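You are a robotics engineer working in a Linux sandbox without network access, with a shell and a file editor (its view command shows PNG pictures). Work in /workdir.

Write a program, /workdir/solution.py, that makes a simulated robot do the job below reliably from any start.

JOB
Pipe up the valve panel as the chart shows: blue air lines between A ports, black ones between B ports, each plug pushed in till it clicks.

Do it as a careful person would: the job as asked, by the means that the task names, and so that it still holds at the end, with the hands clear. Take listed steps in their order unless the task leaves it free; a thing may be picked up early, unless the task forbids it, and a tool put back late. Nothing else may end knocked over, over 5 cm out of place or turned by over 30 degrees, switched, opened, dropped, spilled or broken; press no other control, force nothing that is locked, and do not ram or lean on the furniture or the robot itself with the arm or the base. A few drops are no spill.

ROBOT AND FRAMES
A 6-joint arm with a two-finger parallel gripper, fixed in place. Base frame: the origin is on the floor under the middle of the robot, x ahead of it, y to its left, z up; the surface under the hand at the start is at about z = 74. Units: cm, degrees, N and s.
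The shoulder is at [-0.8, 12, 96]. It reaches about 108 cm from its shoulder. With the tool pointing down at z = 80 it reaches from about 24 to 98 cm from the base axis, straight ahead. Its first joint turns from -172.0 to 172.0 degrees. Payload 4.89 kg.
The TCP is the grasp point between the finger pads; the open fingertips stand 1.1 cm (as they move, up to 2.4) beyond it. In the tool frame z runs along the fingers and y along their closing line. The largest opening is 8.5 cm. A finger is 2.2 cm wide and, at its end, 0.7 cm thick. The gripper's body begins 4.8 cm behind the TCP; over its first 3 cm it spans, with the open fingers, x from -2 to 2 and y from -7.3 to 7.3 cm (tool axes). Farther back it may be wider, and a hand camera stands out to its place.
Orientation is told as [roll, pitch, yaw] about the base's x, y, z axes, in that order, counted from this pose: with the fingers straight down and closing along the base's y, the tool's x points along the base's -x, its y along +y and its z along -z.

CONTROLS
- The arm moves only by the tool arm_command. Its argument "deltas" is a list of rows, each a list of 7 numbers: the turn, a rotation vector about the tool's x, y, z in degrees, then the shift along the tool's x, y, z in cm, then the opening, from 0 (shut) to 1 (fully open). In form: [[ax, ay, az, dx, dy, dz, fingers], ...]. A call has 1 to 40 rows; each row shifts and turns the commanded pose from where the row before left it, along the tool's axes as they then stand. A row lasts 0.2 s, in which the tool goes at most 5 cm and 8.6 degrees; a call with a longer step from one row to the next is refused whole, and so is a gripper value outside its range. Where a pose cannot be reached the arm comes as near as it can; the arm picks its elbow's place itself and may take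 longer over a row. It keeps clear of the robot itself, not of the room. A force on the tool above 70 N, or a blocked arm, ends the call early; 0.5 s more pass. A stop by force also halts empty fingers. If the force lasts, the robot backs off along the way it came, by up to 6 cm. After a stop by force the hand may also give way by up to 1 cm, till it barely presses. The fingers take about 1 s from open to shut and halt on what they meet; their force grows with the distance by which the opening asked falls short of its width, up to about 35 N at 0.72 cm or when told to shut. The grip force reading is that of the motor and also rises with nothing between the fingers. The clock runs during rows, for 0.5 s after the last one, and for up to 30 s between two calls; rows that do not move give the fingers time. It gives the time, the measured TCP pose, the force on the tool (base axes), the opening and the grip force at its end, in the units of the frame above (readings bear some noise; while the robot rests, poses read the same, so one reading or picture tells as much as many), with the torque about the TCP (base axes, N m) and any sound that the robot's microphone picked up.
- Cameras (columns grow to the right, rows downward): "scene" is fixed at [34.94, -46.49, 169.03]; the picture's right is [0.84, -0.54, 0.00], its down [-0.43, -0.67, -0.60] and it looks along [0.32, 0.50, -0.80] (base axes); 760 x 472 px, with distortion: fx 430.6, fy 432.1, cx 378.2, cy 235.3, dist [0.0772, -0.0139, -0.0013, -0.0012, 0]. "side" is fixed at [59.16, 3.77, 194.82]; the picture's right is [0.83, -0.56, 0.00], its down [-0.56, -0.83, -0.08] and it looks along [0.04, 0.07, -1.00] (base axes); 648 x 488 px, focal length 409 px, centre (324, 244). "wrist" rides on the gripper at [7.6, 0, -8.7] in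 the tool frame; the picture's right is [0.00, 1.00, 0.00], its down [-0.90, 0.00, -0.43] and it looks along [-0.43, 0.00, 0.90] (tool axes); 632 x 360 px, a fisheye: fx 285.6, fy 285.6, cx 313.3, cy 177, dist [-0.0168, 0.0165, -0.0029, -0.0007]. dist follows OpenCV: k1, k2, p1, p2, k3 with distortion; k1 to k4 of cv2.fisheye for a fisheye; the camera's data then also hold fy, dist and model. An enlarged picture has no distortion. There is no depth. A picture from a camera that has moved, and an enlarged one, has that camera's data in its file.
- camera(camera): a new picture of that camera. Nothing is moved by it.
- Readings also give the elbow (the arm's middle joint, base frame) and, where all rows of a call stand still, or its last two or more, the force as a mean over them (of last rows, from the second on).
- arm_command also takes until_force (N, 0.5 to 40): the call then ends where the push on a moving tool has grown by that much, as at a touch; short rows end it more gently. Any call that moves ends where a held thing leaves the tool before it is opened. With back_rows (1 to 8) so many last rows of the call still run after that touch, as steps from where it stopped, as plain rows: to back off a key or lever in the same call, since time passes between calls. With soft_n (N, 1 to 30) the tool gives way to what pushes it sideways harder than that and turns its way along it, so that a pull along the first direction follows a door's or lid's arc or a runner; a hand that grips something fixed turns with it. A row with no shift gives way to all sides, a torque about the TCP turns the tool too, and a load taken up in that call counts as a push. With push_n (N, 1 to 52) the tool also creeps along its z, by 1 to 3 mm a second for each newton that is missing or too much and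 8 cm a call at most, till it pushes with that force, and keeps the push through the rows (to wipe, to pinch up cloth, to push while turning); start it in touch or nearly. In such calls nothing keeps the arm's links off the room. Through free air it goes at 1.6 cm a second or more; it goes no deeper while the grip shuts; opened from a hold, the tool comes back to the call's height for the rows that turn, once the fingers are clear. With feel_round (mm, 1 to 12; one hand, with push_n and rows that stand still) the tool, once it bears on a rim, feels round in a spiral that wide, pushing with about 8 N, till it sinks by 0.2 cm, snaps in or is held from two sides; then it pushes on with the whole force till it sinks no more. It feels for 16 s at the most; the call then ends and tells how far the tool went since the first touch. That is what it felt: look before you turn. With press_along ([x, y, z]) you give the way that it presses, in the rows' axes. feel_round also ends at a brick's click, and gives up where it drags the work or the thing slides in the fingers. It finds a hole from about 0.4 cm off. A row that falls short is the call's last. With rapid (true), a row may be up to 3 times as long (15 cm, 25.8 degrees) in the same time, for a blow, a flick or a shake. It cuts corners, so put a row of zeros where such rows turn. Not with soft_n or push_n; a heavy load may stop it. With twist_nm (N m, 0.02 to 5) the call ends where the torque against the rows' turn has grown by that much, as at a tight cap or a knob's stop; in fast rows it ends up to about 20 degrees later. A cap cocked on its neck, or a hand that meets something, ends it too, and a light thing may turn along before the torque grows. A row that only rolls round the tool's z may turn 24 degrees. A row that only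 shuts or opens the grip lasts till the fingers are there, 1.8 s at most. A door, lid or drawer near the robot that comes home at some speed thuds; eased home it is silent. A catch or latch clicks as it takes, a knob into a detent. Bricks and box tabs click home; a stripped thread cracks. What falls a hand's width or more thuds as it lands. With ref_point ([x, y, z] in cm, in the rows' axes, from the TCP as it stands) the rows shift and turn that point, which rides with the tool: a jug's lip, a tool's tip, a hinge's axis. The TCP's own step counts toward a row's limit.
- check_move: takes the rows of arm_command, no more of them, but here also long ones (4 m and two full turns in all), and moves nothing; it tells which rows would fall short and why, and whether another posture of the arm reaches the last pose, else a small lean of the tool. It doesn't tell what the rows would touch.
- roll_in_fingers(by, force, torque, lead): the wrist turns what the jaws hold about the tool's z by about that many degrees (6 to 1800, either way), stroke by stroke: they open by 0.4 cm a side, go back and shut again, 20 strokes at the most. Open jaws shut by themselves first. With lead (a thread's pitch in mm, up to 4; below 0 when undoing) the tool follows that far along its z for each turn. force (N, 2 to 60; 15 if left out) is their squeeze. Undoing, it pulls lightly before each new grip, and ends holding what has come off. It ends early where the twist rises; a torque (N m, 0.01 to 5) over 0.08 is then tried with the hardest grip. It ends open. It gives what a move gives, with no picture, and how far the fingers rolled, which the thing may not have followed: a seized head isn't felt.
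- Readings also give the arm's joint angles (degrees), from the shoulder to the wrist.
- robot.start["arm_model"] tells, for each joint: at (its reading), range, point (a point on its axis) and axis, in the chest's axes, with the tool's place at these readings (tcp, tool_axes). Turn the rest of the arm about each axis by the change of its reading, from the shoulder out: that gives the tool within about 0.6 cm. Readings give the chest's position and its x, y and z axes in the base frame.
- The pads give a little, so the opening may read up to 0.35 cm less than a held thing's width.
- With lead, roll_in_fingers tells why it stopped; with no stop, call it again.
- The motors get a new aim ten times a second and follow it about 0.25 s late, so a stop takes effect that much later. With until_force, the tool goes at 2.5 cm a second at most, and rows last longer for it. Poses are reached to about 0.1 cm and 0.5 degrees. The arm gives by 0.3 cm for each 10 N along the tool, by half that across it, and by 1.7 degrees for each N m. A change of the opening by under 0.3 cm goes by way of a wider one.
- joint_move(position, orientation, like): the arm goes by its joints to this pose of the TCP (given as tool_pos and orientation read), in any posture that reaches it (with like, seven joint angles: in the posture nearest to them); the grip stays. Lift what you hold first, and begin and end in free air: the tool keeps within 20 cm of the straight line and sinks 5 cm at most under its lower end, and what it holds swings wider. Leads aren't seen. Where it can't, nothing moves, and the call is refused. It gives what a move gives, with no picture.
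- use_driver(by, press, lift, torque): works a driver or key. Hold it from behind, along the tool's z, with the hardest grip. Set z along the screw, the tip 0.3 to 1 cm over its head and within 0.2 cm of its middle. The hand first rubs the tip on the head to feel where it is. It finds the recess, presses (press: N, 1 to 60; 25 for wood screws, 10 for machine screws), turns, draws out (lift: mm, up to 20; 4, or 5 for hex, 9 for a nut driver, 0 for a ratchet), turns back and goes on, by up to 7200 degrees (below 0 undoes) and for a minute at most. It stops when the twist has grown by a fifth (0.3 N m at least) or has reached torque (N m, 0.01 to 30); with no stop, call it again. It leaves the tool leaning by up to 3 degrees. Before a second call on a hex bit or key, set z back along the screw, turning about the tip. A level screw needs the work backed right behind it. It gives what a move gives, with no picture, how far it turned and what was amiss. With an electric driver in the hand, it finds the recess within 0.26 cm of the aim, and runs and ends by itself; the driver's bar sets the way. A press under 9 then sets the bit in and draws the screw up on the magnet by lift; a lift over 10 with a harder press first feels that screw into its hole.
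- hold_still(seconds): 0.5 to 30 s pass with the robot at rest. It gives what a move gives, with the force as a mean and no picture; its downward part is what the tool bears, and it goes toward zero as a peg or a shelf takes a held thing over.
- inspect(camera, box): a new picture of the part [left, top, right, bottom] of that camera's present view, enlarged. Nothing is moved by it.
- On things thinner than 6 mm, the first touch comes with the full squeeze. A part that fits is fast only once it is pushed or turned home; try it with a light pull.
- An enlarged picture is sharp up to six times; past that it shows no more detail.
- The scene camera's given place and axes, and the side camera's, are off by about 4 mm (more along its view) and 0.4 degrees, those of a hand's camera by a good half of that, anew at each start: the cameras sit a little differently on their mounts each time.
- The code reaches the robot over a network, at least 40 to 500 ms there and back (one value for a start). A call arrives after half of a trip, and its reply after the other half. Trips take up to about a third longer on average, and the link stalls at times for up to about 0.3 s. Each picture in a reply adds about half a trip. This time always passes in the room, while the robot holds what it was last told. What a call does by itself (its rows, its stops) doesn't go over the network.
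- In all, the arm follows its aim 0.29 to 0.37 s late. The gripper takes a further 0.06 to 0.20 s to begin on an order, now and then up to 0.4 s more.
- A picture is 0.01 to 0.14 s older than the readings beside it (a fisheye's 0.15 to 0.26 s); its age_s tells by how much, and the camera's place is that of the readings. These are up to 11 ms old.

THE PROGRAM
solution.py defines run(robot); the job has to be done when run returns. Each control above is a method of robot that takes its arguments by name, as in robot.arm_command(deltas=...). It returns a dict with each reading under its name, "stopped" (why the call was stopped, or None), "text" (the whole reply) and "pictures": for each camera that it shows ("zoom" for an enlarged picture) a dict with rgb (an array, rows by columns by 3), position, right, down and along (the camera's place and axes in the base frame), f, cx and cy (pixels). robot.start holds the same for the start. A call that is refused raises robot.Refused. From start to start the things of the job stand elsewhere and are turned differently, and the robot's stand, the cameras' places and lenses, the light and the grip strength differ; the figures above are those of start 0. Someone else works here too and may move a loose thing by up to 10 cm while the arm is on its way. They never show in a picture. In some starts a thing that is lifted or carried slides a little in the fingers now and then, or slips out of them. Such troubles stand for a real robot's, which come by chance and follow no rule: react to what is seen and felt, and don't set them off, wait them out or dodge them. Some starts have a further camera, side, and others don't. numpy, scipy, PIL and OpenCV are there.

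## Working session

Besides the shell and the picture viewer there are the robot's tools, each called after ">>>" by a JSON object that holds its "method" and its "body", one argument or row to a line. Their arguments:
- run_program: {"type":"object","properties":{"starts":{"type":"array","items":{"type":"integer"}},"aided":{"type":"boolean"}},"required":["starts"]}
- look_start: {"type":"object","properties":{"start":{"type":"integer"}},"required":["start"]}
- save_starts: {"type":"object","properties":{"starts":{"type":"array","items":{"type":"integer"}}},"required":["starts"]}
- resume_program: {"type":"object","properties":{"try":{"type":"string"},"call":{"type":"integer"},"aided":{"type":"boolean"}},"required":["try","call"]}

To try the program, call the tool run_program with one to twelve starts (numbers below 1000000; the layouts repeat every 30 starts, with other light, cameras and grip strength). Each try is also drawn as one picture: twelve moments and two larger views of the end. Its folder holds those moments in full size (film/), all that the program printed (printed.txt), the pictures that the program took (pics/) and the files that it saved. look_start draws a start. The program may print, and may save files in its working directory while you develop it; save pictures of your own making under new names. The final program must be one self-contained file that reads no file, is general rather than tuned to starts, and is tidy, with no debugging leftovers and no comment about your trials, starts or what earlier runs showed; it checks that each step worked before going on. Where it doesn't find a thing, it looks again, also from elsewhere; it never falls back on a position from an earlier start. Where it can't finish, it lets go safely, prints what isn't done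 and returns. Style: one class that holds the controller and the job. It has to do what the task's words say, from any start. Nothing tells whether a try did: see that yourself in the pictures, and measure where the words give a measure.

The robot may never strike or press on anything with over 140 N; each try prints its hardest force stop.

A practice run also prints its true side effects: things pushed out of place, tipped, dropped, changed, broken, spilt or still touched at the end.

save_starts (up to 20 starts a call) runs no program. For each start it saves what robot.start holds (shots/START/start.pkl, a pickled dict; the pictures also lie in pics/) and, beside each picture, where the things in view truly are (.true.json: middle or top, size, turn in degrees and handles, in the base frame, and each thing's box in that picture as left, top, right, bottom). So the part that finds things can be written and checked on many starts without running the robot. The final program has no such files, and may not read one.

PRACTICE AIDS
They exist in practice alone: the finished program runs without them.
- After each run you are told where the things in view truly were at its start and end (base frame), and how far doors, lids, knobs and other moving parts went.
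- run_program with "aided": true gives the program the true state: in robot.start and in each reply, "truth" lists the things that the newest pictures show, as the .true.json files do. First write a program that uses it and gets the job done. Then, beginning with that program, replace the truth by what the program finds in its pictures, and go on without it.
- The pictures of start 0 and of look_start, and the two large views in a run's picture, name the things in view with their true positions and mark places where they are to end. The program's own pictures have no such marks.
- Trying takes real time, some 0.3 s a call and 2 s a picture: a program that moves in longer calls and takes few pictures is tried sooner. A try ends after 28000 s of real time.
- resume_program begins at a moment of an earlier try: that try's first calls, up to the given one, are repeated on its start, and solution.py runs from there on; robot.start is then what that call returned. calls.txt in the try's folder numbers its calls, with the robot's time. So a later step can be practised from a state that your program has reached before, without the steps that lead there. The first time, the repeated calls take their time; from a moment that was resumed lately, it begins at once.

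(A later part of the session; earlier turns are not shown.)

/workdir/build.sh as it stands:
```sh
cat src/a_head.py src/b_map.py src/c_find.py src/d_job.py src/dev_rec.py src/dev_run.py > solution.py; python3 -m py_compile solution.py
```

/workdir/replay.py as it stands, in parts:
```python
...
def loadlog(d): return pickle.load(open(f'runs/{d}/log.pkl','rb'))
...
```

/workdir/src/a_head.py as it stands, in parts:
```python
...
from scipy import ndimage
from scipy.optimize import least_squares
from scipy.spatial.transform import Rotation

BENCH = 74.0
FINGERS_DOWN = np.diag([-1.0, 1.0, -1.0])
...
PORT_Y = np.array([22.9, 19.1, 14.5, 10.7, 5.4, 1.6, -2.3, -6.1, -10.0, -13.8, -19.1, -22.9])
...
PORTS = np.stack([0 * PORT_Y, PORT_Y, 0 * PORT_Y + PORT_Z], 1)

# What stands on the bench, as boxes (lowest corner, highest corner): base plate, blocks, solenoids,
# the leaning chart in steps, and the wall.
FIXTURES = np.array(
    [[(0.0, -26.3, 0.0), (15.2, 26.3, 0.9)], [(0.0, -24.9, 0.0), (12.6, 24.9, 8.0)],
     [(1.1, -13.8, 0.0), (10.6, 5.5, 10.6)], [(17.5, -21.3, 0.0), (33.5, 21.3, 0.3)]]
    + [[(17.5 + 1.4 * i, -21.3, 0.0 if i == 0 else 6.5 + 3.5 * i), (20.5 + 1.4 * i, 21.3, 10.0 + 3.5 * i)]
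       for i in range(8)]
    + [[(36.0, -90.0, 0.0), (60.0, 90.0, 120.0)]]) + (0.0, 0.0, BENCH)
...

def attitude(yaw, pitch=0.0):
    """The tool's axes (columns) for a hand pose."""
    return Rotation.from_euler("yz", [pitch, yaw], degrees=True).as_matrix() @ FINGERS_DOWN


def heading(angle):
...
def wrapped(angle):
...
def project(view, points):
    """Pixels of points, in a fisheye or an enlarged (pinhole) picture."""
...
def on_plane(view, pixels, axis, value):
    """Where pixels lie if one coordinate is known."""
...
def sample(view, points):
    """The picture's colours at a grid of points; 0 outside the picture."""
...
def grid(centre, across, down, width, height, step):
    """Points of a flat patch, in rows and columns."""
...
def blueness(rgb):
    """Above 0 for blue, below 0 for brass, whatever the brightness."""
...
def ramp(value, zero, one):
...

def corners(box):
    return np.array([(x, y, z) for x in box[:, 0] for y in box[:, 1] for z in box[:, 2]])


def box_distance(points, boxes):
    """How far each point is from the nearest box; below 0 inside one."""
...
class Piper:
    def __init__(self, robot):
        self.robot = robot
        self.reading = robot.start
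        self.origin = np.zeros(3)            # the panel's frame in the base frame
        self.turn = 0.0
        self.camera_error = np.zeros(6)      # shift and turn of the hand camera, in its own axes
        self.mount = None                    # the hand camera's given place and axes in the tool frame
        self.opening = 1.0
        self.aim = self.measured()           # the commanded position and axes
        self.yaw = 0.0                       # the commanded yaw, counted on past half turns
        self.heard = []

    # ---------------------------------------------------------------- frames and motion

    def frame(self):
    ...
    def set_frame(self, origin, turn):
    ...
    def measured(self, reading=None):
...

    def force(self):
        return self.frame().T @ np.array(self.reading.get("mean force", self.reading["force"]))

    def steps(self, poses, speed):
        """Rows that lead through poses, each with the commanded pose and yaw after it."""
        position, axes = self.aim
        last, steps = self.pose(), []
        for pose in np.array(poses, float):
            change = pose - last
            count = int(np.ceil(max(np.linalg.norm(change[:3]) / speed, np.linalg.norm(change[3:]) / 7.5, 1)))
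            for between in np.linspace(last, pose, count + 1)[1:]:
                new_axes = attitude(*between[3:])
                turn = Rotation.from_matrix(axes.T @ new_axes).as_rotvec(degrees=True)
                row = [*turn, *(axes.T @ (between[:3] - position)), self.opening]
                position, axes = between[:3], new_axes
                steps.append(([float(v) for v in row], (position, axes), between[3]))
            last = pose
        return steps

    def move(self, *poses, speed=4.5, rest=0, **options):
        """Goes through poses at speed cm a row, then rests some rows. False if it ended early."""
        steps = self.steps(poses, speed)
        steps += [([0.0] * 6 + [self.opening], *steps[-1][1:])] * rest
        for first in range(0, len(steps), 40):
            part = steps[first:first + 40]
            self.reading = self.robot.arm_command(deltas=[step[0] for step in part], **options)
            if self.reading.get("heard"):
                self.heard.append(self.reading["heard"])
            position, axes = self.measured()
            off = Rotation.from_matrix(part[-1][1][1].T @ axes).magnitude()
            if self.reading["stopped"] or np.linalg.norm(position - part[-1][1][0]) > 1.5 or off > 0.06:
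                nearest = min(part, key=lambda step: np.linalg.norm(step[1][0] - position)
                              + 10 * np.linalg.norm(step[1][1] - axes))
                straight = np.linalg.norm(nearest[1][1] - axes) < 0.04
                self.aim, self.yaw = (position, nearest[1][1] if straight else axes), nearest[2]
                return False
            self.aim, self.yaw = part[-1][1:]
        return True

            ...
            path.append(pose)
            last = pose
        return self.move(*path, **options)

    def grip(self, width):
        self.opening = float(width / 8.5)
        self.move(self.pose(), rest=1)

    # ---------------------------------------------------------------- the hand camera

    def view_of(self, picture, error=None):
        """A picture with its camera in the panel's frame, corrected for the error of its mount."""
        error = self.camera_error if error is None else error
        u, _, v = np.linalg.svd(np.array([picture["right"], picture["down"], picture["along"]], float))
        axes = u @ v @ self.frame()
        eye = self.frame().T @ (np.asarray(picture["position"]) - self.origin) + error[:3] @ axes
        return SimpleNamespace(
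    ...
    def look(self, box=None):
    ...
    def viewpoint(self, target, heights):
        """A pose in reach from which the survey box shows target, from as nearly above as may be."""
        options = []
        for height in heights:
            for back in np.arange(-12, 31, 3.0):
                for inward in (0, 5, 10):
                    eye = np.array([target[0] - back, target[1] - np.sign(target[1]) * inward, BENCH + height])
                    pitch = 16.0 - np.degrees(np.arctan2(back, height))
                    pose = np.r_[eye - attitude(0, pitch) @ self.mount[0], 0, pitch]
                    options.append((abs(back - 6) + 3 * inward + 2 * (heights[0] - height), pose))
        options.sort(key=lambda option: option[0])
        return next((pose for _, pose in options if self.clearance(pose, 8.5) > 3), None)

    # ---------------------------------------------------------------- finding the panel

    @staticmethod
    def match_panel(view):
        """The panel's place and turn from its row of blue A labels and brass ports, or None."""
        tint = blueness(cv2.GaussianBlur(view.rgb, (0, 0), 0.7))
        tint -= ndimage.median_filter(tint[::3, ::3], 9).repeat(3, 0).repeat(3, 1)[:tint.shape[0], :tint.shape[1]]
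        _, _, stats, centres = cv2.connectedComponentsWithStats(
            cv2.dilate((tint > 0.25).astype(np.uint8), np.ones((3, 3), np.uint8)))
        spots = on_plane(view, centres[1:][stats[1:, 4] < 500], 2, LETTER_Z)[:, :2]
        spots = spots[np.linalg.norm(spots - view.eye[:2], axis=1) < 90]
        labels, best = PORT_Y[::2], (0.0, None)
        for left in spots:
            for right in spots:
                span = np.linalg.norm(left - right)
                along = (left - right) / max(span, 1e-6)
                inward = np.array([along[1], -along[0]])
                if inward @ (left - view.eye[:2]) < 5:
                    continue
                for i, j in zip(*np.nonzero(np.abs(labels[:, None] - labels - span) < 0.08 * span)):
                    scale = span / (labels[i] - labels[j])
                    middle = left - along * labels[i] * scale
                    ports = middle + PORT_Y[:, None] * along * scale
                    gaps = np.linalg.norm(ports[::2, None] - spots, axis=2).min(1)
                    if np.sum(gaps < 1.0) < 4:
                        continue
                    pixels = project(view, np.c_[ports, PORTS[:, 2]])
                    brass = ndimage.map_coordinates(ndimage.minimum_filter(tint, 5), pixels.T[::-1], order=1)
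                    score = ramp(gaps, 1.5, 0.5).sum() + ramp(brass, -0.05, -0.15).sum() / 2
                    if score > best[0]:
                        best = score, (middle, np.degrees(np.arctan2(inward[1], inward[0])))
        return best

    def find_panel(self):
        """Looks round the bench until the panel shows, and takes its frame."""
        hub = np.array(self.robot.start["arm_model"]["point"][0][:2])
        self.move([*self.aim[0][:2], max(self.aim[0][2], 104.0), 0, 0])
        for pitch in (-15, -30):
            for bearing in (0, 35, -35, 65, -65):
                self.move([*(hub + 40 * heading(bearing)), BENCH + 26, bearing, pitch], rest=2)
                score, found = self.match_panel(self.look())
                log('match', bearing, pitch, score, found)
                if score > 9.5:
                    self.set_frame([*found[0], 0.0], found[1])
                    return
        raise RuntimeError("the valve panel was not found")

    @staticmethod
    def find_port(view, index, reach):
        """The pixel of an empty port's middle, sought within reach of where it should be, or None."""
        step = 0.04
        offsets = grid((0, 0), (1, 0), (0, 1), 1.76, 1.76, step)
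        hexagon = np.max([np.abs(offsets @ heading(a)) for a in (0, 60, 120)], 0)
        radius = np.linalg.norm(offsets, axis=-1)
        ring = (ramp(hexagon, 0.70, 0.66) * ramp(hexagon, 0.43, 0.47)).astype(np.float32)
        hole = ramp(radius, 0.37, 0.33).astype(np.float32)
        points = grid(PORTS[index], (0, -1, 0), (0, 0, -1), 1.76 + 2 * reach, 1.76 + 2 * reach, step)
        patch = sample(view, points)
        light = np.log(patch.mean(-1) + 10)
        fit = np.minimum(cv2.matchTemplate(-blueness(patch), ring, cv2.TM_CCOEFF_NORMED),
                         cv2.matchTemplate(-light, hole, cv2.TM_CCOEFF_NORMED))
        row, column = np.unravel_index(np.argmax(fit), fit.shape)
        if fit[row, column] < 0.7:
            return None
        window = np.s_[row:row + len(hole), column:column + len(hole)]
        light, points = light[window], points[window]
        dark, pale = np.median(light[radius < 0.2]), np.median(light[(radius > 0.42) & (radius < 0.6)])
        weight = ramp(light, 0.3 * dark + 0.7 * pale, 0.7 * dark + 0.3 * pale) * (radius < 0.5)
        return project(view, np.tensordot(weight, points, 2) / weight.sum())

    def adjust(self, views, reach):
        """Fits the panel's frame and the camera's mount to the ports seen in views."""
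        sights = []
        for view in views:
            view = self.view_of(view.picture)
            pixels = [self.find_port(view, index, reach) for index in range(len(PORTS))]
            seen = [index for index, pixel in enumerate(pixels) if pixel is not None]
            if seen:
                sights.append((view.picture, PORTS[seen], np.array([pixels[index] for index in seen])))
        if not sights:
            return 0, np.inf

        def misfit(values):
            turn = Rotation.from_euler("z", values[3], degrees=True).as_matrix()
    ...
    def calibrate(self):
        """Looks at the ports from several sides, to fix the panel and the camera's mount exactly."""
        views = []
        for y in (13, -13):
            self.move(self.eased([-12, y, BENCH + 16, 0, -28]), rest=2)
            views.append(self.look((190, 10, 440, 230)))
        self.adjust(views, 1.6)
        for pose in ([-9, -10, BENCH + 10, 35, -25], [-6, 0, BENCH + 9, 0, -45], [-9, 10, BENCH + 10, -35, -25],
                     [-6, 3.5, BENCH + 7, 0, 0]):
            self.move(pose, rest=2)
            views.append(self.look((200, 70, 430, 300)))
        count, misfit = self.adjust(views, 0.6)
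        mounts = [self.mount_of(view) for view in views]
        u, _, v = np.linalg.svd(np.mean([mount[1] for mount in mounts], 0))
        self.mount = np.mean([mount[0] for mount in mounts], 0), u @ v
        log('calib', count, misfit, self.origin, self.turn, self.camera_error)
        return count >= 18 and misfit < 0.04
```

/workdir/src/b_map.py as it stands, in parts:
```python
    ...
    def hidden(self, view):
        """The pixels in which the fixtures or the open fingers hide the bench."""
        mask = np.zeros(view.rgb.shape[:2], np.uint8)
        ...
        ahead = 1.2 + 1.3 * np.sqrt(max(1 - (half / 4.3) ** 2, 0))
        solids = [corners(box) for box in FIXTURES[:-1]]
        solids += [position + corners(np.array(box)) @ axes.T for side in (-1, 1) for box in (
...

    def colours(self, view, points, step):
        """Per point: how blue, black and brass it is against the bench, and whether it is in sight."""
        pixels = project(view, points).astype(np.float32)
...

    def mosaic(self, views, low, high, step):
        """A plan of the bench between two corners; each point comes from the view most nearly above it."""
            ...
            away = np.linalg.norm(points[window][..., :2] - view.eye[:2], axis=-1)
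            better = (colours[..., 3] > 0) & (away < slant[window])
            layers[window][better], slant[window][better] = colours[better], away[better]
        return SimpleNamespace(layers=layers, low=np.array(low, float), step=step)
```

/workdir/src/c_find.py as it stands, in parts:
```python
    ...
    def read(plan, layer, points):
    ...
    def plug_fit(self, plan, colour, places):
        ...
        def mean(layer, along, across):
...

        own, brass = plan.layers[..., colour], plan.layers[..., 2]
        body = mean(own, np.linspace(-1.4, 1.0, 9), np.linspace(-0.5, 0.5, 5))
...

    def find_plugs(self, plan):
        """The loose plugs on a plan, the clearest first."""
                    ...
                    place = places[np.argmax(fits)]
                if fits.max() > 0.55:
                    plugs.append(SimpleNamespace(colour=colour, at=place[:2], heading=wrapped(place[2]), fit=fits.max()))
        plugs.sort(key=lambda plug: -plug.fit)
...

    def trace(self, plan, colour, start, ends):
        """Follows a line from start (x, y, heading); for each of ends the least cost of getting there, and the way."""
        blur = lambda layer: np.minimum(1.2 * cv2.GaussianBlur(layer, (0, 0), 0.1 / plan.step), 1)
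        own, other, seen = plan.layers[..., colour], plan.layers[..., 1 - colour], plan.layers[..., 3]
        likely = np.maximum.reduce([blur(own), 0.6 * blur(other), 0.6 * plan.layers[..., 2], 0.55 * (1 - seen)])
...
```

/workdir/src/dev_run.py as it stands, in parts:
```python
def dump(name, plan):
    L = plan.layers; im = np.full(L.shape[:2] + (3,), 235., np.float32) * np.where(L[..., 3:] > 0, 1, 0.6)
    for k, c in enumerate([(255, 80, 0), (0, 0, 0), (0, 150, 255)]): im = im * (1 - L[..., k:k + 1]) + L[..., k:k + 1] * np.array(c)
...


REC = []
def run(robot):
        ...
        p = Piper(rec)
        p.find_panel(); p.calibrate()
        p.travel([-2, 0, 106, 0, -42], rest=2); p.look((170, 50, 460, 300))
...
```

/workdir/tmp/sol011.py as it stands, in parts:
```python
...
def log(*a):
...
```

View /workdir/tmp/m.png

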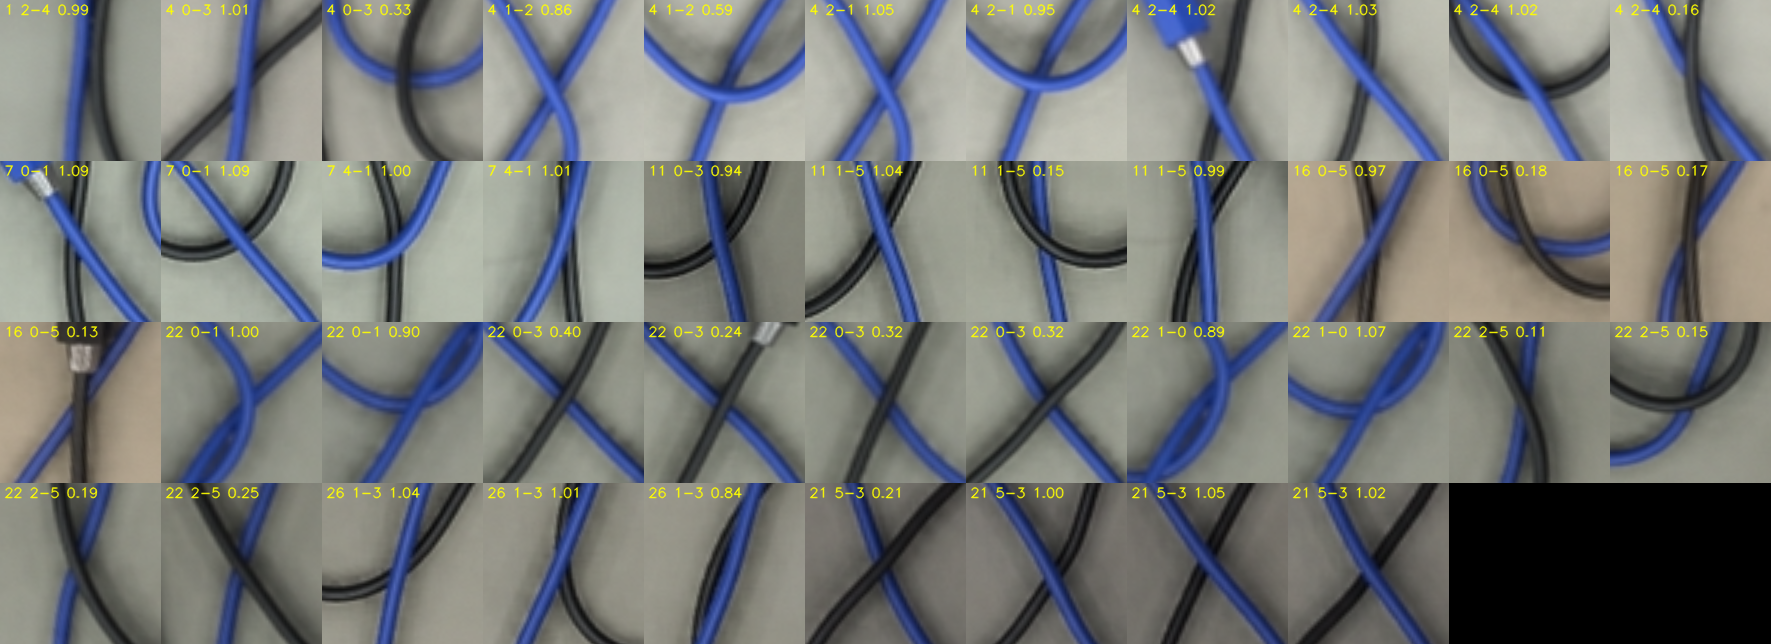

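```bash
cd /workdir && mkdir -p old && cp -r src old/src_011 && python3 - <<'EOF'
s=open('src/a_head.py').read()

s=s.replace('''from scipy.optimize import least_squares
from scipy.spatial.transform''','''from scipy.optimize import least_squares, linear_sum_assignment
from scipy.spatial import cKDTree
from scipy.spatial.transform''')

a=s.index('# What stands on the bench'); b=s.index('def attitude')
s=s[:a]+'''NAME_Z = BENCH + 6.62

# What stands on the bench, as boxes (lowest corner, highest corner).
PANEL = np.array([[(0.0, -26.3, 0.0), (15.2, 26.3, 0.9)], [(0.0, -24.9, 0.0), (12.6, 24.9, 7.8)],
                  [(1.1, -13.8, 0.0), (10.6, 5.5, 10.6)]]) + (0.0, 0.0, BENCH)
CHART = np.array([[(16.3, -21.6, 0.0), (34.0, 21.6, 0.3)], [(16.3, -21.6, 0.0), (20.5, 21.6, 10.0)]]
                 + [[(16.3 + 1.4 * i, -21.6, 6.5 + 3.5 * i), (21.0 + 1.4 * i, 21.6, 10.0 + 3.5 * i)]
                    for i in range(1, 8)]) + (0.0, 0.0, BENCH)
WALL = np.array([[(36.0, -90.0, 0.0), (60.0, 90.0, 200.0)]])
SEATED_PLUG = np.array([(-3.6, -0.7, -0.7), (0.0, 0.7, 0.7)])
CHART_MIDDLE, CHART_DOWN = np.array([23.3, 0.0, BENCH + 20.5]), np.array([-0.371, 0.0, -0.929])
BENCH_CORNERS = np.array([(-33.0, -59.0), (35.0, 59.0)])

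# The arm and the hand.
UPPER_ARM, FOREARM, WRIST_SIDE, WRIST_LINK, HAND_LENGTH = 42.5, 39.2, 13.3, 10.0, 24.2
SHOULDER_LIMIT = (20, 45, 70, 105), (-24, -13.5, -13, -2)    # by the first joint, to miss the stand
WIDE, OPEN = 8.5, 2.7
SURVEY_BOX, CLOSE_BOX, HOLD_BOX = (180, 0, 450, 260), (200, 0, 430, 200), (250, 150, 380, 290)

# The air lines.
BLUE, BLACK, BRASS, SEEN, GLOW = range(5)    # the two colours, and the other layers of a plan
HOSE_LENGTH, PLUG_HALF, PIN_LENGTH = 39.3, 2.3, 1.2
LINE_LENGTH = HOSE_LENGTH + 2 * PLUG_HALF    # hanging from one plug
PLUG_Z = BENCH + 0.6                         # its axis, when it lies on the bench
GRIP_BEHIND, GRIP_Z = 0.7, BENCH + 2.5       # the TCP behind the plug's middle, and its height
SWING_ROWS = 6                               # one swing of a hanging line

# Places on the bench to look at.
LEFT_SIDE = np.array([(15, 40), (-13, 44), (-16, 17)])
WHOLE_BENCH = [(x, side * y) for side in (1, -1) for x, y in ((22, 32), (8, 50), (-2, 32), (-20, 44), (-18, 12))]


'''+s[b:]

s=s.replace('''def corners(box):''','''def lifted(pose, height):
    return np.asarray(pose, float) + (0.0, 0.0, height, 0.0, 0.0)


def resampled(points, step):
    """Points along a polyline, step apart."""
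    length = np.r_[0.0, np.cumsum(np.linalg.norm(np.diff(points, axis=0), axis=1))]
    marks = np.linspace(0, length[-1], int(length[-1] / step) + 2)
    return np.stack([np.interp(marks, length, column) for column in np.transpose(points)], 1)


def corners(box):''')

s=s.replace('''        self.heard = []

    # ------------''','''        self.clicked = False
        self.fixtures = np.concatenate([PANEL, CHART * (1, 1.4, 1)])    # wide till the chart is found
        self.pairs = []                      # the ports to be joined
        self.plugged = set()
        self.plan = None                     # the latest plan of the bench
        self.side = 1                        # where the last line came from: 1 left, -1 right
        self.tip = None                      # of the held plug, in the tool frame
        self.tried = []                      # the places of all grasps so far
        self.regrips = 0                     # how often the present plug was put down to grip it better

    # ------------''')

a=s.index('    def force(self):'); b=s.index('    def steps(')
s=s[:a]+'''    def hub(self):
        """The point where the axes of the first two joints meet."""
        start = self.robot.start
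        return self.frame().T @ (np.r_[start["arm_model"]["point"][0][:2], 0] + start["chest position"] - self.origin)

    def force(self):
        return self.frame().T @ np.array(self.reading.get("mean force", self.reading["force"]))

'''+s[b:]

a=s.index('    def move(self'); b=s.index('    # ---------------------------------------------------------------- the hand camera')
s=s[:a]+'''    def move(self, *poses, speed=4.5, rest=0, **feel):
        """Goes through poses at speed cm a row, then rests some rows.

        A move by feel returns False if it ends early; for any other move that is an error.
        """
        steps = self.steps(poses, speed)
        steps += [([0.0] * 6 + [self.opening], *steps[-1][1:])] * rest
        for first in range(0, len(steps), 40):
            part = steps[first:first + 40]
            self.reading = self.robot.arm_command(deltas=[step[0] for step in part], **feel)
            self.clicked |= any(word in str(self.reading.get("heard")) for word in ("snap", "click"))
            position, axes = self.measured()
            off = Rotation.from_matrix(part[-1][1][1].T @ axes).magnitude()
            if self.reading["stopped"] or np.linalg.norm(position - part[-1][1][0]) > 1.5 or off > 0.06:
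                nearest = min(part, key=lambda step: np.linalg.norm(step[1][0] - position)
                              + 10 * np.linalg.norm(step[1][1] - axes))
                straight = np.linalg.norm(nearest[1][1] - axes) < 0.02
                self.aim, self.yaw = (position, nearest[1][1] if straight else axes), nearest[2]
                if feel:
                    return False
                raise RuntimeError(f"a move ended early ({self.reading['stopped'] or 'out of reach'})")
            self.aim, self.yaw = part[-1][1:]
        return True

    def settle(self, pose, within):
        """Goes to a pose and corrects what the arm falls short by."""
        self.move(pose, speed=2.0, rest=1)
        for _ in range(3):
            error = pose[:3] - self.measured()[0]
            if np.abs(error).max() < within:
                break
            self.move(self.pose() + (*(0.6 * error), 0, 0), rest=1)

    def grip(self, width):
        self.opening = width / WIDE
        self.move(self.pose(), rest=1)

    def arm_at(self, pose):
        """The arm for a hand pose: its stretch, whether it is cramped, its wrist roll, and balls over its links."""
        hub, axes = self.hub(), attitude(*pose[3:])
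        outer = pose[:3] - HAND_LENGTH * axes[:, 2]
        radius = max(np.linalg.norm((outer - hub)[:2]), WRIST_SIDE + 0.1)
        bearing = np.degrees(np.arctan2(*(outer - hub)[1::-1]) - np.arcsin(WRIST_SIDE / radius))
        ahead, left = np.r_[heading(bearing), 0.0], np.r_[heading(bearing + 90), 0.0]
        link = np.cross(axes[:, 2], left)
        inner = outer - WRIST_LINK * link / np.linalg.norm(link)
        out, up = (inner - hub) @ ahead, (inner - hub)[2]
        stretch = np.hypot(out, up)
        spread = np.arccos(np.clip((UPPER_ARM ** 2 + stretch ** 2 - FOREARM ** 2) / (2 * UPPER_ARM * stretch), -1, 1))
        shoulder = np.arctan2(out, up) - spread
        elbow = hub + UPPER_ARM * (np.sin(shoulder) * ahead + (0, 0, np.cos(shoulder)))
        balls = np.concatenate([np.linspace(pose[:3] - 14 * axes[:, 2], outer, 3), np.linspace(outer, inner, 3),
                                np.linspace(inner, inner - 15 * left, 4),
                                np.linspace(inner - WRIST_SIDE * left, elbow, 6)])
        cramped = (np.degrees(shoulder) < np.interp(bearing + self.turn, *SHOULDER_LIMIT) or stretch < 19
                   or np.linalg.norm((pose[:3] - hub)[:2]) < 27)
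        return SimpleNamespace(stretch=stretch, cramped=cramped, roll=bearing - pose[3], balls=balls)

    def clearance(self, pose, width=OPEN):
        """The least gap between the fixtures and the hand or arm; far below 0 if out of reach."""
        pose = np.asarray(pose, float)
        arm = self.arm_at(pose)
        if arm.cramped or arm.stretch > UPPER_ARM + FOREARM - 0.8:
            return -10.0
        half = width / 2
        balls = [(x * depth, side * y, z, radius) for side in (-1, 1) for x in (-1, 1) for depth, y, z, radius in (
            (0.7, half + 0.4, 2.0, 0.45), (0.3, half + 0.8, 0.7, 0.9), (0.3, half + 1.9, -1.7, 1.4),
            (0.6, 3.7 + 0.45 * half, -4.4, 1.4), (0.6, 4.4 + 0.3 * half, -5.7, 1.4),
            (0.6, 5.0 + 0.2 * half, -7.0, 1.4), (0.0, 4.8, -9.0, 1.9), (0.0, 2.0, -5.5, 2.1))]
        balls = np.array(balls + [(0, 0, -10.5, 4.2), (8.0, 0, -9.5, 2.6), (-4.2, 0, -9.0, 2.6), (-4.2, 0, -13.0, 2.6)])
        boxes = np.array([*self.fixtures, *WALL] + [PORTS[port] + SEATED_PLUG for port in self.plugged])
        return min((box_distance(pose[:3] + balls[:, :3] @ attitude(*pose[3:]).T, boxes) - balls[:, 3]).min(),
                   box_distance(arm.balls, boxes).min() - 5.5)

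    def eased(self, pose):
        """The pose, leant back or pushed out as far as it takes to keep the arm off its own stand."""
        pose = np.array(pose, float)
        outward = (pose[:3] - self.hub())[:2] / np.linalg.norm((pose[:3] - self.hub())[:2])
        for _ in range(40):
            if not self.arm_at(pose).cramped:
                break
            may_lean = pose[2] > BENCH + 12 and pose[4] < 24 and heading(pose[3]) @ outward > 0.6
            pose += (0, 0, 0, 0, 3) if may_lean else (*outward, 0, 0, 0)
        return pose

    def route(self, poses):
        """Poses with others between them that lead over the panel, round the chart and round the stand."""
        path, last = [], self.pose()
        for pose in np.array(poses, float):
            count = int(max(np.linalg.norm(pose[:3] - last[:3]) / 6, abs(pose[3] - last[3]) / 45)) + 1
            for between in np.linspace(last, pose, count + 1)[1:-1]:
                between = self.eased(between)
                for _ in range(20):
                    if self.arm_at(between).cramped or self.clearance(between, WIDE * self.opening) > 1.0:
                        break
                    between += (-1.5, 0, 1.0 * (between[2] < BENCH + 18), 0, 0)
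                path.append(self.eased(between))
            path.append(pose)
            last = pose
        return path

    def travel(self, *poses, **options):
        """A move through free air; at its end the commanded pose is checked against the measured one."""
        self.move(*self.route(poses), **options)
        position, axes = self.measured()
        if np.linalg.norm(position - self.aim[0]) > 0.3 or np.linalg.norm(axes - self.aim[1]) > 0.025:
            log('   resync', position - self.aim[0], np.linalg.norm(axes - self.aim[1]))
            self.aim = position, axes

    def glide(self, *poses, speed):
        """A move that leaves a hanging line at rest, since its speed is smoothed over one swing."""
        scale = np.array([1, 1, 1, 0.4, 0.4])
        path = np.array([self.pose(), *self.route(poses)]) * scale
        length = np.linalg.norm(np.diff(path, axis=0), axis=1).sum()
        rows = resampled(path, max(speed, length / (38 - SWING_ROWS))) / scale
        rows = np.pad(rows, ((SWING_ROWS - 2, SWING_ROWS - 1), (0, 0)), mode="edge")
        self.move(*np.lib.stride_tricks.sliding_window_view(rows, SWING_ROWS, axis=0).mean(-1))

'''+s[b:]

s=s.replace("self.clearance(pose, 8.5) > 3","self.clearance(pose, WIDE) > 3")
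s=s.replace('''        hub = np.array(self.robot.start["arm_model"]["point"][0][:2])
        self.move([*self.aim[0][:2], max(self.aim[0][2], 104.0), 0, 0])
''','''        self.set_frame(np.zeros(3), 0.0)
        self.move([*self.aim[0][:2], max(self.aim[0][2], BENCH + 30), *self.pose()[3:]])
''')
s=s.replace('''                self.move([*(hub + 40 * heading(bearing)), BENCH + 26, bearing, pitch], rest=2)
''','''                bearings = np.linspace(np.degrees(np.arctan2(*(self.aim[0] - self.hub())[1::-1])), bearing, 4)[1:]
                self.move(*(self.eased([*(self.hub()[:2] + 40 * heading(angle)), BENCH + 26, angle, pitch])
                            for angle in bearings), rest=2)
''')
s=s.replace('''        """The panel's place and turn from its row of blue A labels and brass ports, or None."""''','''        """The panel's place and turn from its row of blue A labels and brass ports, with a score up to 12."""''')
s=s.replace('''        for y in (13, -13):
            self.move(self.eased([-12, y, BENCH + 16, 0, -28]), rest=2)''','''        for y in (11, -12):
            self.move(self.eased([-12, y, BENCH + 16, 0, -28]), rest=2)''')
s=s.replace('''            self.move(pose, rest=2)
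            views.append(self.look((200, 70, 430, 300)))''','''            self.move(self.eased(pose), rest=2)
            views.append(self.look((200, 70, 430, 300)))''')
s=s.replace('''        self.adjust(views, 1.6)
''','''        if self.adjust(views, 1.6)[0] < 8:
            raise RuntimeError("the ports were not seen")
''')
s=s.replace('''        """Looks at the ports from several sides, to fix the panel and the camera's mount exactly."""''','''        """Fixes the panel and the camera's mount exactly, from several sides; gives the six blocks' names."""''')
s=s.replace('''        return count >= 18 and misfit < 0.04
''','''        if count < 18 or misfit > 0.04:
            raise RuntimeError("the ports could not be measured")
        return [self.word(self.view_of(views[block // 3].picture),
                          grid((0, y, NAME_Z), (0, -1, 0), (0, 0, -1), 5.6, 1.36, 0.02))
                for block, y in enumerate(PORT_Y.reshape(6, 2).mean(1))]

    # ---------------------------------------------------------------- reading the chart

    @staticmethod
    def word(view, points):
        """The shape of the word printed on a patch, at a fixed size, fit for comparing by a dot product."""
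        light = sample(view, points).mean(-1)
        ink = ramp(light, *np.percentile(light, (70, 4)))
        marks, _ = ndimage.label(ink > 0.5)
        letters = (marks > 0) & ~np.isin(marks, np.r_[marks[0], marks[-1], marks[:, 0], marks[:, -1]])
        left, top, width, height = cv2.boundingRect(ndimage.binary_opening(letters, iterations=2).astype(np.uint8))
        if width == 0:
            return np.zeros(160 * 32)
        shape = cv2.resize(ink[top:top + height, left:left + width], (160, 32), interpolation=cv2.INTER_AREA)
        shape = cv2.GaussianBlur(shape, (0, 0), 1.5).ravel()
        return (shape - shape.mean()) / np.linalg.norm(shape - shape.mean())

    def chart_rows(self, view, names):
        """Where the chart's middle is and which two blocks each of its rows names, or None."""
        sheet = grid(CHART_MIDDLE, (0, -1, 0), CHART_DOWN, 50, 28, 0.1)
        marks, count = ndimage.label(blueness(cv2.GaussianBlur(sample(view, sheet), (0, 0), 1)) > 0.45)
        bars = [sheet[marks == mark] for mark in range(1, count + 1)]
        bars = [bar for bar in bars if 8.5 < np.ptp(bar[:, 1]) < 11 and np.ptp(bar[:, 2]) < 2]
        if len(bars) != 3:
            return None
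        words = []
        for bar in bars:
            across = np.linalg.svd(bar - bar.mean(0), full_matrices=False)[2][0]
            across *= -np.sign(across[1])
            words += [self.word(view, grid(bar.mean(0) + side * 13.5 * across + 1.3 * CHART_DOWN,
                                           across, CHART_DOWN, 11.6, 4.6, 0.04)) for side in (-1, 1)]
        likeness = np.array(words) @ np.array(names).T
        _, blocks = linear_sum_assignment(likeness, maximize=True)
        log('chart', blocks, likeness[range(6), blocks], np.sort(likeness, 1)[:, -2], np.concatenate(bars)[:, 1].mean())
        if likeness[range(6), blocks].min() < 0.7:
            return None
        return np.concatenate(bars)[:, 1].mean(), blocks.reshape(3, 2)

    def read_chart(self, names):
        """Takes from the chart which ports are to be joined, and notes where it stands."""
        for y in (3, 9, -4):
            self.travel(self.eased([1.5, y, BENCH + 38.5, 0, -52]), rest=2)
            found = self.chart_rows(self.look((133, 0, 493, 240)), names)
            if found is not None:
                self.fixtures = np.concatenate([PANEL, CHART + (0, found[0], 0)])
                self.pairs = [tuple(sorted(int(2 * block + colour) for block in row))
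                              for row in found[1] for colour in (BLUE, BLACK)]
                return
        raise RuntimeError("the chart could not be read")
''')
open('src/a_head.py','w').write(s)

s=open('src/b_map.py').read()
s=s.replace("for box in FIXTURES[:-1]]","for box in self.fixtures]")
s=s.replace('''"""Per point: how blue, black and brass it is against the bench, and whether it is in sight."""''','''"""Per point: how blue, black and brass it is, whether it is in sight, and how much blue light it gives."""''')
s=s.replace("better = (colours[..., 3] > 0)","better = (colours[..., SEEN] > 0)")
s=s.replace('''        return SimpleNamespace(layers=layers, low=np.array(low, float), step=step)
''','''        plan = SimpleNamespace(layers=layers, low=np.array(low, float), step=step, views=views)
        plan.plugs = self.find_plugs(plan)
        return plan

    def survey(self, spots):
        """Makes a fresh plan of the bench round spots."""
        self.opening = 1.0
        spots, views = list(spots), []
        while spots:
            spots.sort(key=lambda spot: np.linalg.norm(self.pose()[:2] - spot))
            pose = self.viewpoint(spots.pop(0), (42, 38, 34, 30))
            if pose is not None:
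                self.travel(pose, rest=2)
                views.append(self.look(SURVEY_BOX))
        self.plan = self.mosaic(views, (-36, -68), (36, 68), 0.08)
        dump('plan', self.plan)
''')
open('src/b_map.py','w').write(s)

s=open('src/c_find.py').read()
s=s.replace("plan.layers[..., 2]","plan.layers[..., BRASS]").replace("plan.layers[..., 3]","plan.layers[..., SEEN]")
s=s.replace('''                if fits.max() > 0.55:
''','''                if fits.max() > 0.55 and not (-4 < place[0] < 3 and abs(place[1]) < 25):
''')
a=s.index('    def trace(')
s=s[:a]+'''    @staticmethod
    def tail(plug):
        """Where a plug's hose begins and which way it runs."""
        return np.r_[plug.at - PLUG_HALF * heading(plug.heading), plug.heading + 180]

    def trace(self, colour, start, plugs):
        """Follows a hose from start (x, y, heading): its way, and the one of plugs that it ends in, or None."""
        plan = self.plan
        own, other = (np.minimum(1.2 * cv2.GaussianBlur(plan.layers[..., layer], (0, 0), 0.1 / plan.step), 1)
                      for layer in (colour, 1 - colour))
        likely = np.maximum.reduce([own, 0.6 * other, 0.6 * plan.layers[..., BRASS], 0.55 * (1 - plan.layers[..., SEEN])])
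        turns = np.linspace(-28, 28, 15)
        shifts = np.linspace(-0.6, 0.6, 7)[:, None] * heading(start[2] + 90)
        states = np.array([(*(start[:2] + shift), start[2] + turn, 0.0) for shift in shifts for turn in (-12, 0, 12)])
        costs, ways = np.zeros(len(states)), states[:, None, :2]
        least, best = 40.0, None
        for length in np.arange(0.5, HOSE_LENGTH + 4, 0.5):
            angles = states[:, 2:3] + turns
            points = states[:, None, :2] + 0.5 * np.moveaxis(heading(angles), 0, -1)
            total = (costs[:, None] + 3 * (1 - self.read(plan, likely, points)) ** 2
                     + (turns / 30) ** 2 + ((turns - states[:, 3:]) / 20) ** 2).ravel()
            order = np.argsort(total)[:6000]
            states = np.dstack([points, angles, np.broadcast_to(turns, angles.shape)]).reshape(-1, 4)[order]
            cells = np.round(states[:, :3] / (0.25, 0.25, 8.0)) @ (1e6, 1e3, 1.0)
            keep = np.sort(np.unique(cells, return_index=True)[1])[:1200]
            states, costs = states[keep], total[order[keep]]
            ways = np.concatenate([ways[order[keep] // len(turns)], states[:, None, :2]], 1)
            if length < HOSE_LENGTH:
                open_way = ways[0]
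            for plug in plugs:
                end = self.tail(plug)
                final = (costs + np.sum((states[:, :2] - end[:2]) ** 2, 1) / 0.5 ** 2
                         + (wrapped(states[:, 2] - end[2] - 180) / 20) ** 2 + (length - HOSE_LENGTH) ** 2)
                if final.min() < least:
                    least, best = final.min(), (ways[np.argmin(final)], plug)
        log('   trace', colour, start, least)
        astray = np.cumsum(self.read(plan, likely, open_way) < 0.3) > 2
        return best or (open_way[~astray], None)

    def loose_lines(self):
        """The lines on the plan, each with its colour, its way and the one or two plugs found on it."""
        lines, plugs = [], list(self.plan.plugs)
        while plugs:
            plug = plugs.pop(0)
            way, mate = self.trace(plug.colour, self.tail(plug), [other for other in plugs if other.colour == plug.colour])
            plugs = [other for other in plugs if other is not mate]
            lines.append(SimpleNamespace(colour=plug.colour, way=way, plugs=[plug] + [mate] * (mate is not None)))
        return lines

    def times_covered(self, line, lines):
        """How often other lines cross over a line; where both have one colour, that counts half."""
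        glow = ndimage.maximum_filter(self.plan.layers[..., GLOW], 3)
        count = 0.0
        for other in lines:
            if other is line:
                continue
            blue, black = (resampled([one.plugs[0].at, *one.way, *(plug.at for plug in one.plugs[1:])], 0.1)
                           for one in sorted((line, other), key=lambda one: one.colour))
            shine = self.read(self.plan, glow, blue)
            crossings, number = ndimage.label(cKDTree(black).query(blue)[0] < 0.3)
            for crossing in range(1, number + 1):
                upper = BLACK if shine[crossings == crossing].min() < 0.6 * np.median(shine) else BLUE
                count += 0.5 if other.colour == line.colour else upper == other.colour
        return count

    def room(self, spots, line=None):
        """How far spots are from anything on the plan but line, and from what the plan doesn't show."""
        layers = self.plan.layers[::3, ::3]
        taken = (layers[..., :SEEN].max(-1) > 0.6) | (layers[..., SEEN] < 0.5)
        points = self.plan.low + 3 * self.plan.step * np.argwhere(taken)
        if line is not None:
            points = points[cKDTree([*line.way, *(plug.at for plug in line.plugs)]).query(points)[0] > 1.2]
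        return cKDTree(points).query(spots)[0]
'''
open('src/c_find.py','w').write(s)
EOF
cat > src/d_job.py <<'EOF'

    # ---------------------------------------------------------------- taking hold

    def grasp_pose(self, at, yaw):
        """The hand down on the bench at a place, with its yaw counted so that the wrist can roll to it."""
        pose = np.array([*at, GRIP_Z, yaw, 0.0])
        roll = self.arm_at(pose).roll
        pose[3] += roll - np.clip(wrapped(roll), -170, 170)
        return pose

    def plug_grasp(self, plug):
        return self.grasp_pose(plug.at - GRIP_BEHIND * heading(plug.heading), plug.heading)

    def clutter(self, plan, grasp, plug=None):
        """How much of the fingers' way is taken by hoses, and by plugs other than plug, 0 to 1 each."""
        ahead, left = heading(grasp[3]), heading(grasp[3] + 90)
        points = np.concatenate([grid(grasp[:2] + side * 1.6 * left, ahead, left, 2.4, 1.2, 0.1)
                                 for side in (-1, 1)]).reshape(-1, 2)
        taken = np.zeros(len(points), bool)
        for other in plan.plugs:
            if other is not plug:
                offsets = points - other.at
                taken |= ((np.abs(offsets @ heading(other.heading)) < PLUG_HALF + 0.2)
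                          & (np.abs(offsets @ heading(other.heading + 90)) < 0.9))
        hoses = np.maximum(*(self.read(plan, plan.layers[..., colour], points) for colour in (BLUE, BLACK)))
        return hoses.mean(), taken.mean()

    def grasp_cost(self, grasp, plug=None):
        """How awkward a grasp is; endless where the hand doesn't fit or reach."""
        gap = min(self.clearance(grasp), self.clearance(lifted(grasp, 10)))
        if gap < 0.3 or np.any((grasp[:2] < BENCH_CORNERS[0] + 1.5) | (grasp[:2] > BENCH_CORNERS[1] - 1.5)):
            return np.inf
        hoses, plugs = self.clutter(self.plan, grasp, plug)
        failed = sum(np.linalg.norm(grasp[:2] - place) < 1.5 for place in self.tried)
        return 20 * hoses + 100 * plugs + 2 * ramp(gap, 2, 0) + 5 * failed

    def hose_grasp(self, line, drawback):
        """The best grasp on a line's hose, as (cost, pose, length along it); drawback weighs that length."""
        best = np.inf, None, None
        shown = self.read(self.plan, self.plan.layers[..., line.colour], line.way)
        for index in range(6, min(len(line.way) - 2, int(2 * HOSE_LENGTH) - 6), 2):
            along = line.way[index + 2] - line.way[index - 2]
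            for yaw in np.degrees(np.arctan2(along[1], along[0])) + np.array([0, 180]):
                grasp = self.grasp_pose(line.way[index], yaw)
                cost = self.grasp_cost(grasp) + drawback(index / 2) + 10 * (1 - shown[index]) + abs(grasp[3]) / 100
                if cost < best[0]:
                    best = cost, grasp, index / 2
        return best

    def close_look(self, plug):
        """A plug as it lies now, seen from close above, and the plan of that view."""
        grasp = self.plug_grasp(plug)
        poses = [grasp + (*(ahead * heading(plug.heading)), rise, 0, 0)
                 for rise, ahead in ((12, 6), (12, 3), (12, 0), (16, 0), (16, -4))]
        pose = next((pose for pose in poses if min(self.clearance(pose), self.clearance(lifted(pose, 5))) > 1.5),
                    lifted(grasp, 10))
        self.opening = OPEN / WIDE
        self.travel(lifted(pose, 5), pose, rest=2)
        plan = self.mosaic([self.look(CLOSE_BOX)], plug.at - 12, plug.at + 12, 0.04)
        dump('close', plan)
        for other in plan.plugs:
            if (other.colour == plug.colour and np.linalg.norm(other.at - plug.at) < 1.5
                    and abs(wrapped(other.heading - plug.heading)) < 25):
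                return other, plan
        raise RuntimeError("a plug no longer lies where it was seen")

    def pick(self, plug):
        """Grips a plug where it lies."""
        self.tried.append(self.plug_grasp(plug)[:2])
        plug, plan = self.close_look(plug)
        grasp = self.plug_grasp(plug)
        if self.clearance(grasp) < 0.1:
            raise RuntimeError("the hand has no room at a plug")
        grasp = lifted(grasp, 0.25 * (self.clutter(plan, grasp, plug)[0] > 0.02))
        log('pick', plug, self.clutter(plan, grasp, plug), grasp)
        self.move(lifted(grasp, 8), lifted(grasp, 1.8), speed=3.0, rest=1)
        if self.move(grasp, speed=0.4, until_force=5):
            self.settle(grasp, 0.1)
        self.grip(0)
        position, axes = self.measured()
        log('  shut', self.reading['gripper_width'], position, self.force())
        if not 1.0 < self.reading["gripper_width"] < 1.55:
            self.let_go()
            raise RuntimeError("a plug was not caught cleanly")
        self.tip = axes.T @ (np.r_[plug.at + PLUG_HALF * heading(plug.heading), PLUG_Z] - position) * (1, 0, 1)

    def pinch(self, grasp):
        """Grips a hose where it lies, with the fingertips just off the bench."""
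        self.tried.append(grasp[:2])
        self.opening = OPEN / WIDE
        self.travel(lifted(grasp, 16), lifted(grasp, 10))
        self.move(lifted(grasp, 1.8), speed=3.0, rest=1)
        self.move(lifted(grasp, -0.5), speed=0.2, until_force=3)
        self.move([*grasp[:2], self.measured()[0][2] + 0.12, *grasp[3:]], rest=1)
        self.grip(0)
        log('pinch', grasp, self.measured()[0], self.reading['gripper_width'], self.force(), self.reading['grasp_force'])

    def let_go(self):
        self.grip(OPEN)
        self.tip = None
        self.move(lifted(self.pose(), 10), speed=3.0)

    def holds_plug(self):
        return self.tip is not None and self.reading["gripper_width"] > 0.8

    def holds_true(self):
        """Whether the held plug is level and sits where it was gripped, judged by how its pin shows."""
        view = self.look(HOLD_BOX)
        position, axes = self.measured()
        strip = grid(self.tip + (0.3, 0, 0), (0, 1, 0), (-1, 0, 0), 0.3, 4.0, 0.02)
        slope = ndimage.gaussian_filter1d(blueness(sample(view, position + strip @ axes.T)).mean(1), 2.5, order=1)
        along = np.linspace(0, 4, len(slope))
        root = along[np.argmin(np.where(np.abs(along - 1.75) < 1.05, slope, np.inf))]
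        tip = along[np.argmax(np.where(np.abs(along - root - 1.1) < 0.6, slope, -np.inf))]
        log('  hold', root, tip, tip - root)
        return abs(tip - root - 0.84) < 0.15 and abs(tip - 2.48) < 0.33

    # ---------------------------------------------------------------- carrying lines

    def landing(self, line, side, port=None):
        """The clearest place on one side for a line's free end, within its reach of port, with a cost."""
        middle = side * 10.0 if port is None else PORT_Y[port]
        spots = np.array([(x, middle + side * out) for x in (-12, -15, -18, -21) for out in (22, 25, 28, 31)])
        room = np.minimum(self.room(spots, line), self.room(spots + (0, 3 * side), line))
        costs = np.abs(spots[:, 0] + 17) / 5 + np.abs(np.abs(spots[:, 1] - middle) - 28) / 8 - np.minimum(room, 7)
        return costs.min(), spots[np.argmin(costs)]

    def lay_out(self, spot, side, length, part):
        """Lifts what is held till its length hangs free, and lays part of that down from spot toward the middle."""
        start = self.pose()
        top = np.array([start[0], np.sign(start[1]) * max(abs(start[1]), 30.0), BENCH + length + 4, 0.0, 0.0])
        while top[0] > spot[0] and min(self.clearance(top), self.clearance(lifted(top, -14))) < 3:
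            top[:2] += (spot - top[:2]) / np.linalg.norm(spot - top[:2])
        top = self.eased(top)
        self.glide(lifted(start, 10), self.eased([*top[:2], max(top[2] - 14, BENCH + 16), 0, 0]), speed=1.5)
        self.glide(top, speed=0.45)
        dev_scene(self)
        above = self.eased([*spot, top[2], 0, 0])
        self.glide(above, speed=1.5)
        dev_scene(self)
        self.glide(self.eased([*spot, top[2] - 6, 0, 0]),
                   self.eased([spot[0], spot[1] - side * part * length, top[2] - 6 - part * length, 0, 0]), speed=1.5)
        log('  laid', top, spot, self.reading['gripper_width'])

    def put_down(self, port=None):
        """Lays the held plug on a clear place, within the hose's reach of port if its mate sits there."""
        here = self.pose()
        spots = np.array([(x, y) for x in range(-24, -7, 2) for y in range(-48, 49, 2)], float)
        room = np.minimum(self.room(spots + (2, 0)), self.room(spots - (1, 0)))
        costs = np.linalg.norm(spots - here[:2], axis=1) / 20 - spots[:, 0] / 8 - np.minimum(room, 4.5)
        if port is not None:
            costs += np.maximum(np.linalg.norm(spots - (-3.5, PORT_Y[port]), axis=1) - 30, 0)
        pose = next(pose for pose in (self.grasp_pose(spot, 0) for spot in spots[np.argsort(costs)])
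                    if min(self.clearance(pose), self.clearance(lifted(pose, 10))) > 2)
        log('put down', pose)
        self.travel([*here[:2], max(here[2], BENCH + 11), *here[3:]], lifted(pose, 8), lifted(pose, 2), speed=2.5)
        self.move(lifted(pose, 0.2), speed=0.4, until_force=4)
        self.let_go()

    def fetch(self, line, grasp, along):
        """Brings a loose line whose plugs can't be gripped to the open bench, by its hose."""
        side = np.sign(grasp[1])
        self.pinch(grasp)
        self.lay_out(self.landing(line, side)[1], side, max(along, HOSE_LENGTH - along) + 2 * PLUG_HALF + 2, 0.72)
        self.move([*self.pose()[:2], BENCH + 6, 0, 0], speed=1.5)
        self.let_go()

    def draw_in(self, line, port, side):
        """Brings the free end of a half-fitted line to the open bench, by its hose."""
        _, grasp, along = self.hose_grasp(line, lambda along: max(32 - along, 0) / 2 + 20 * (along < 12))
        if grasp is None:
            raise RuntimeError("the free end of a line can't be reached")
        anchor = np.array([-3.5, PORT_Y[port]])
        way = self.landing(line, side, port)[1] - anchor
        reach = min(np.linalg.norm(way), 0.85 * along)
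        spot = anchor + way / np.linalg.norm(way) * reach
        height = min(LINE_LENGTH - along + 3, 3 + np.sqrt((0.93 * along) ** 2 - reach ** 2))
        log('draw in', grasp, along, spot, height)
        self.pinch(grasp)
        inward = 0.8 * grasp[:2] + 0.2 * anchor
        self.move(*self.route([self.eased([*inward, BENCH + height, grasp[3], 0]),
                               self.eased([*spot, BENCH + height, grasp[3], 0]),
                               self.eased([spot[0], spot[1] - side * 0.7 * (height - 5), BENCH + 5, grasp[3], 0])]),
                  speed=1.5, until_force=12)
        self.let_go()

    # ---------------------------------------------------------------- plugging in

    def resists_pull(self):
        """Whether the held plug stays in its port under a light pull."""
        depth = self.measured()[0][0]
        for back in (0.3, 0.5, 0.7):
            self.move([depth - back, *self.pose()[1:]], rest=3)
            log('  pull', self.measured()[0], self.force())
            if self.force()[0] > 3:
                self.move(self.pose() + (0.2, 0, 0, 0, 0))
                return True
        return False

    def insert(self, port):
        """Pushes the held plug into a port till it clicks, and lets go. If it won't go in, it stays in the hand."""
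        seat = np.r_[PORTS[port] + (PIN_LENGTH, 0, 0) - FINGERS_DOWN @ self.tip, 0, 0]
        self.travel(seat + (-7, 0, 7, 0, 0), seat + (-7, 0, 1, 0, 0), speed=2.5, rest=2)
        if not self.holds_true() and self.regrips % 3 < 2:
            return False
        self.settle(seat - (PIN_LENGTH + 0.5, 0, 0, 0, 0), 0.06)
        log('  pre', port, seat, self.measured()[0], self.reading['gripper_width'])
        self.clicked = False
        self.move(self.pose() + (PIN_LENGTH + 1.5, 0, 0, 0, 0), speed=0.15, until_force=18)
        log('  push', self.clicked, self.measured()[0], self.force(), self.reading['stopped'] is not None)
        if not self.clicked and self.holds_plug():
            self.look(HOLD_BOX)
            self.move(self.pose(), rest=3, push_n=22, press_along=[-1, 0, 0], feel_round=4)
            log('  feel', self.clicked, self.measured()[0], self.force(), self.reading['text'][-300:])
            self.look(HOLD_BOX)
        if self.clicked:
            self.plugged.add(port)
        fast = self.clicked and self.resists_pull()
        if fast or not self.move(self.pose() - (5, 0, 0, 0, 0), speed=0.4, until_force=25):
            self.plugged.add(port)
            self.regrips = 0
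            self.let_go()
            return True
        self.plugged.discard(port)
        return False

    def choose_line(self):
        """The easiest loose line to take next, with a plug to grip or else a grasp on its hose."""
        wanted = {pair[0] % 2 for pair in self.pairs if self.plugged.isdisjoint(pair)}
        for spots in (LEFT_SIDE * (1, self.side), LEFT_SIDE * (1, -self.side), WHOLE_BENCH):
            self.survey(spots)
            lines, options = self.loose_lines(), []
            for line in (line for line in lines if line.colour in wanted):
                cost = 2 * self.times_covered(line, lines) + 2 * (len(line.plugs) < 2)
                options += [(cost + self.grasp_cost(self.plug_grasp(plug), plug) + 5 * (1 - plug.fit) + plug.at[0] / 20,
                             line, plug, None) for plug in line.plugs]
                hold = self.hose_grasp(line, lambda along: min(along, HOSE_LENGTH - along) / 5)
                options.append((cost + hold[0] + 7, line, None, hold[1:]))
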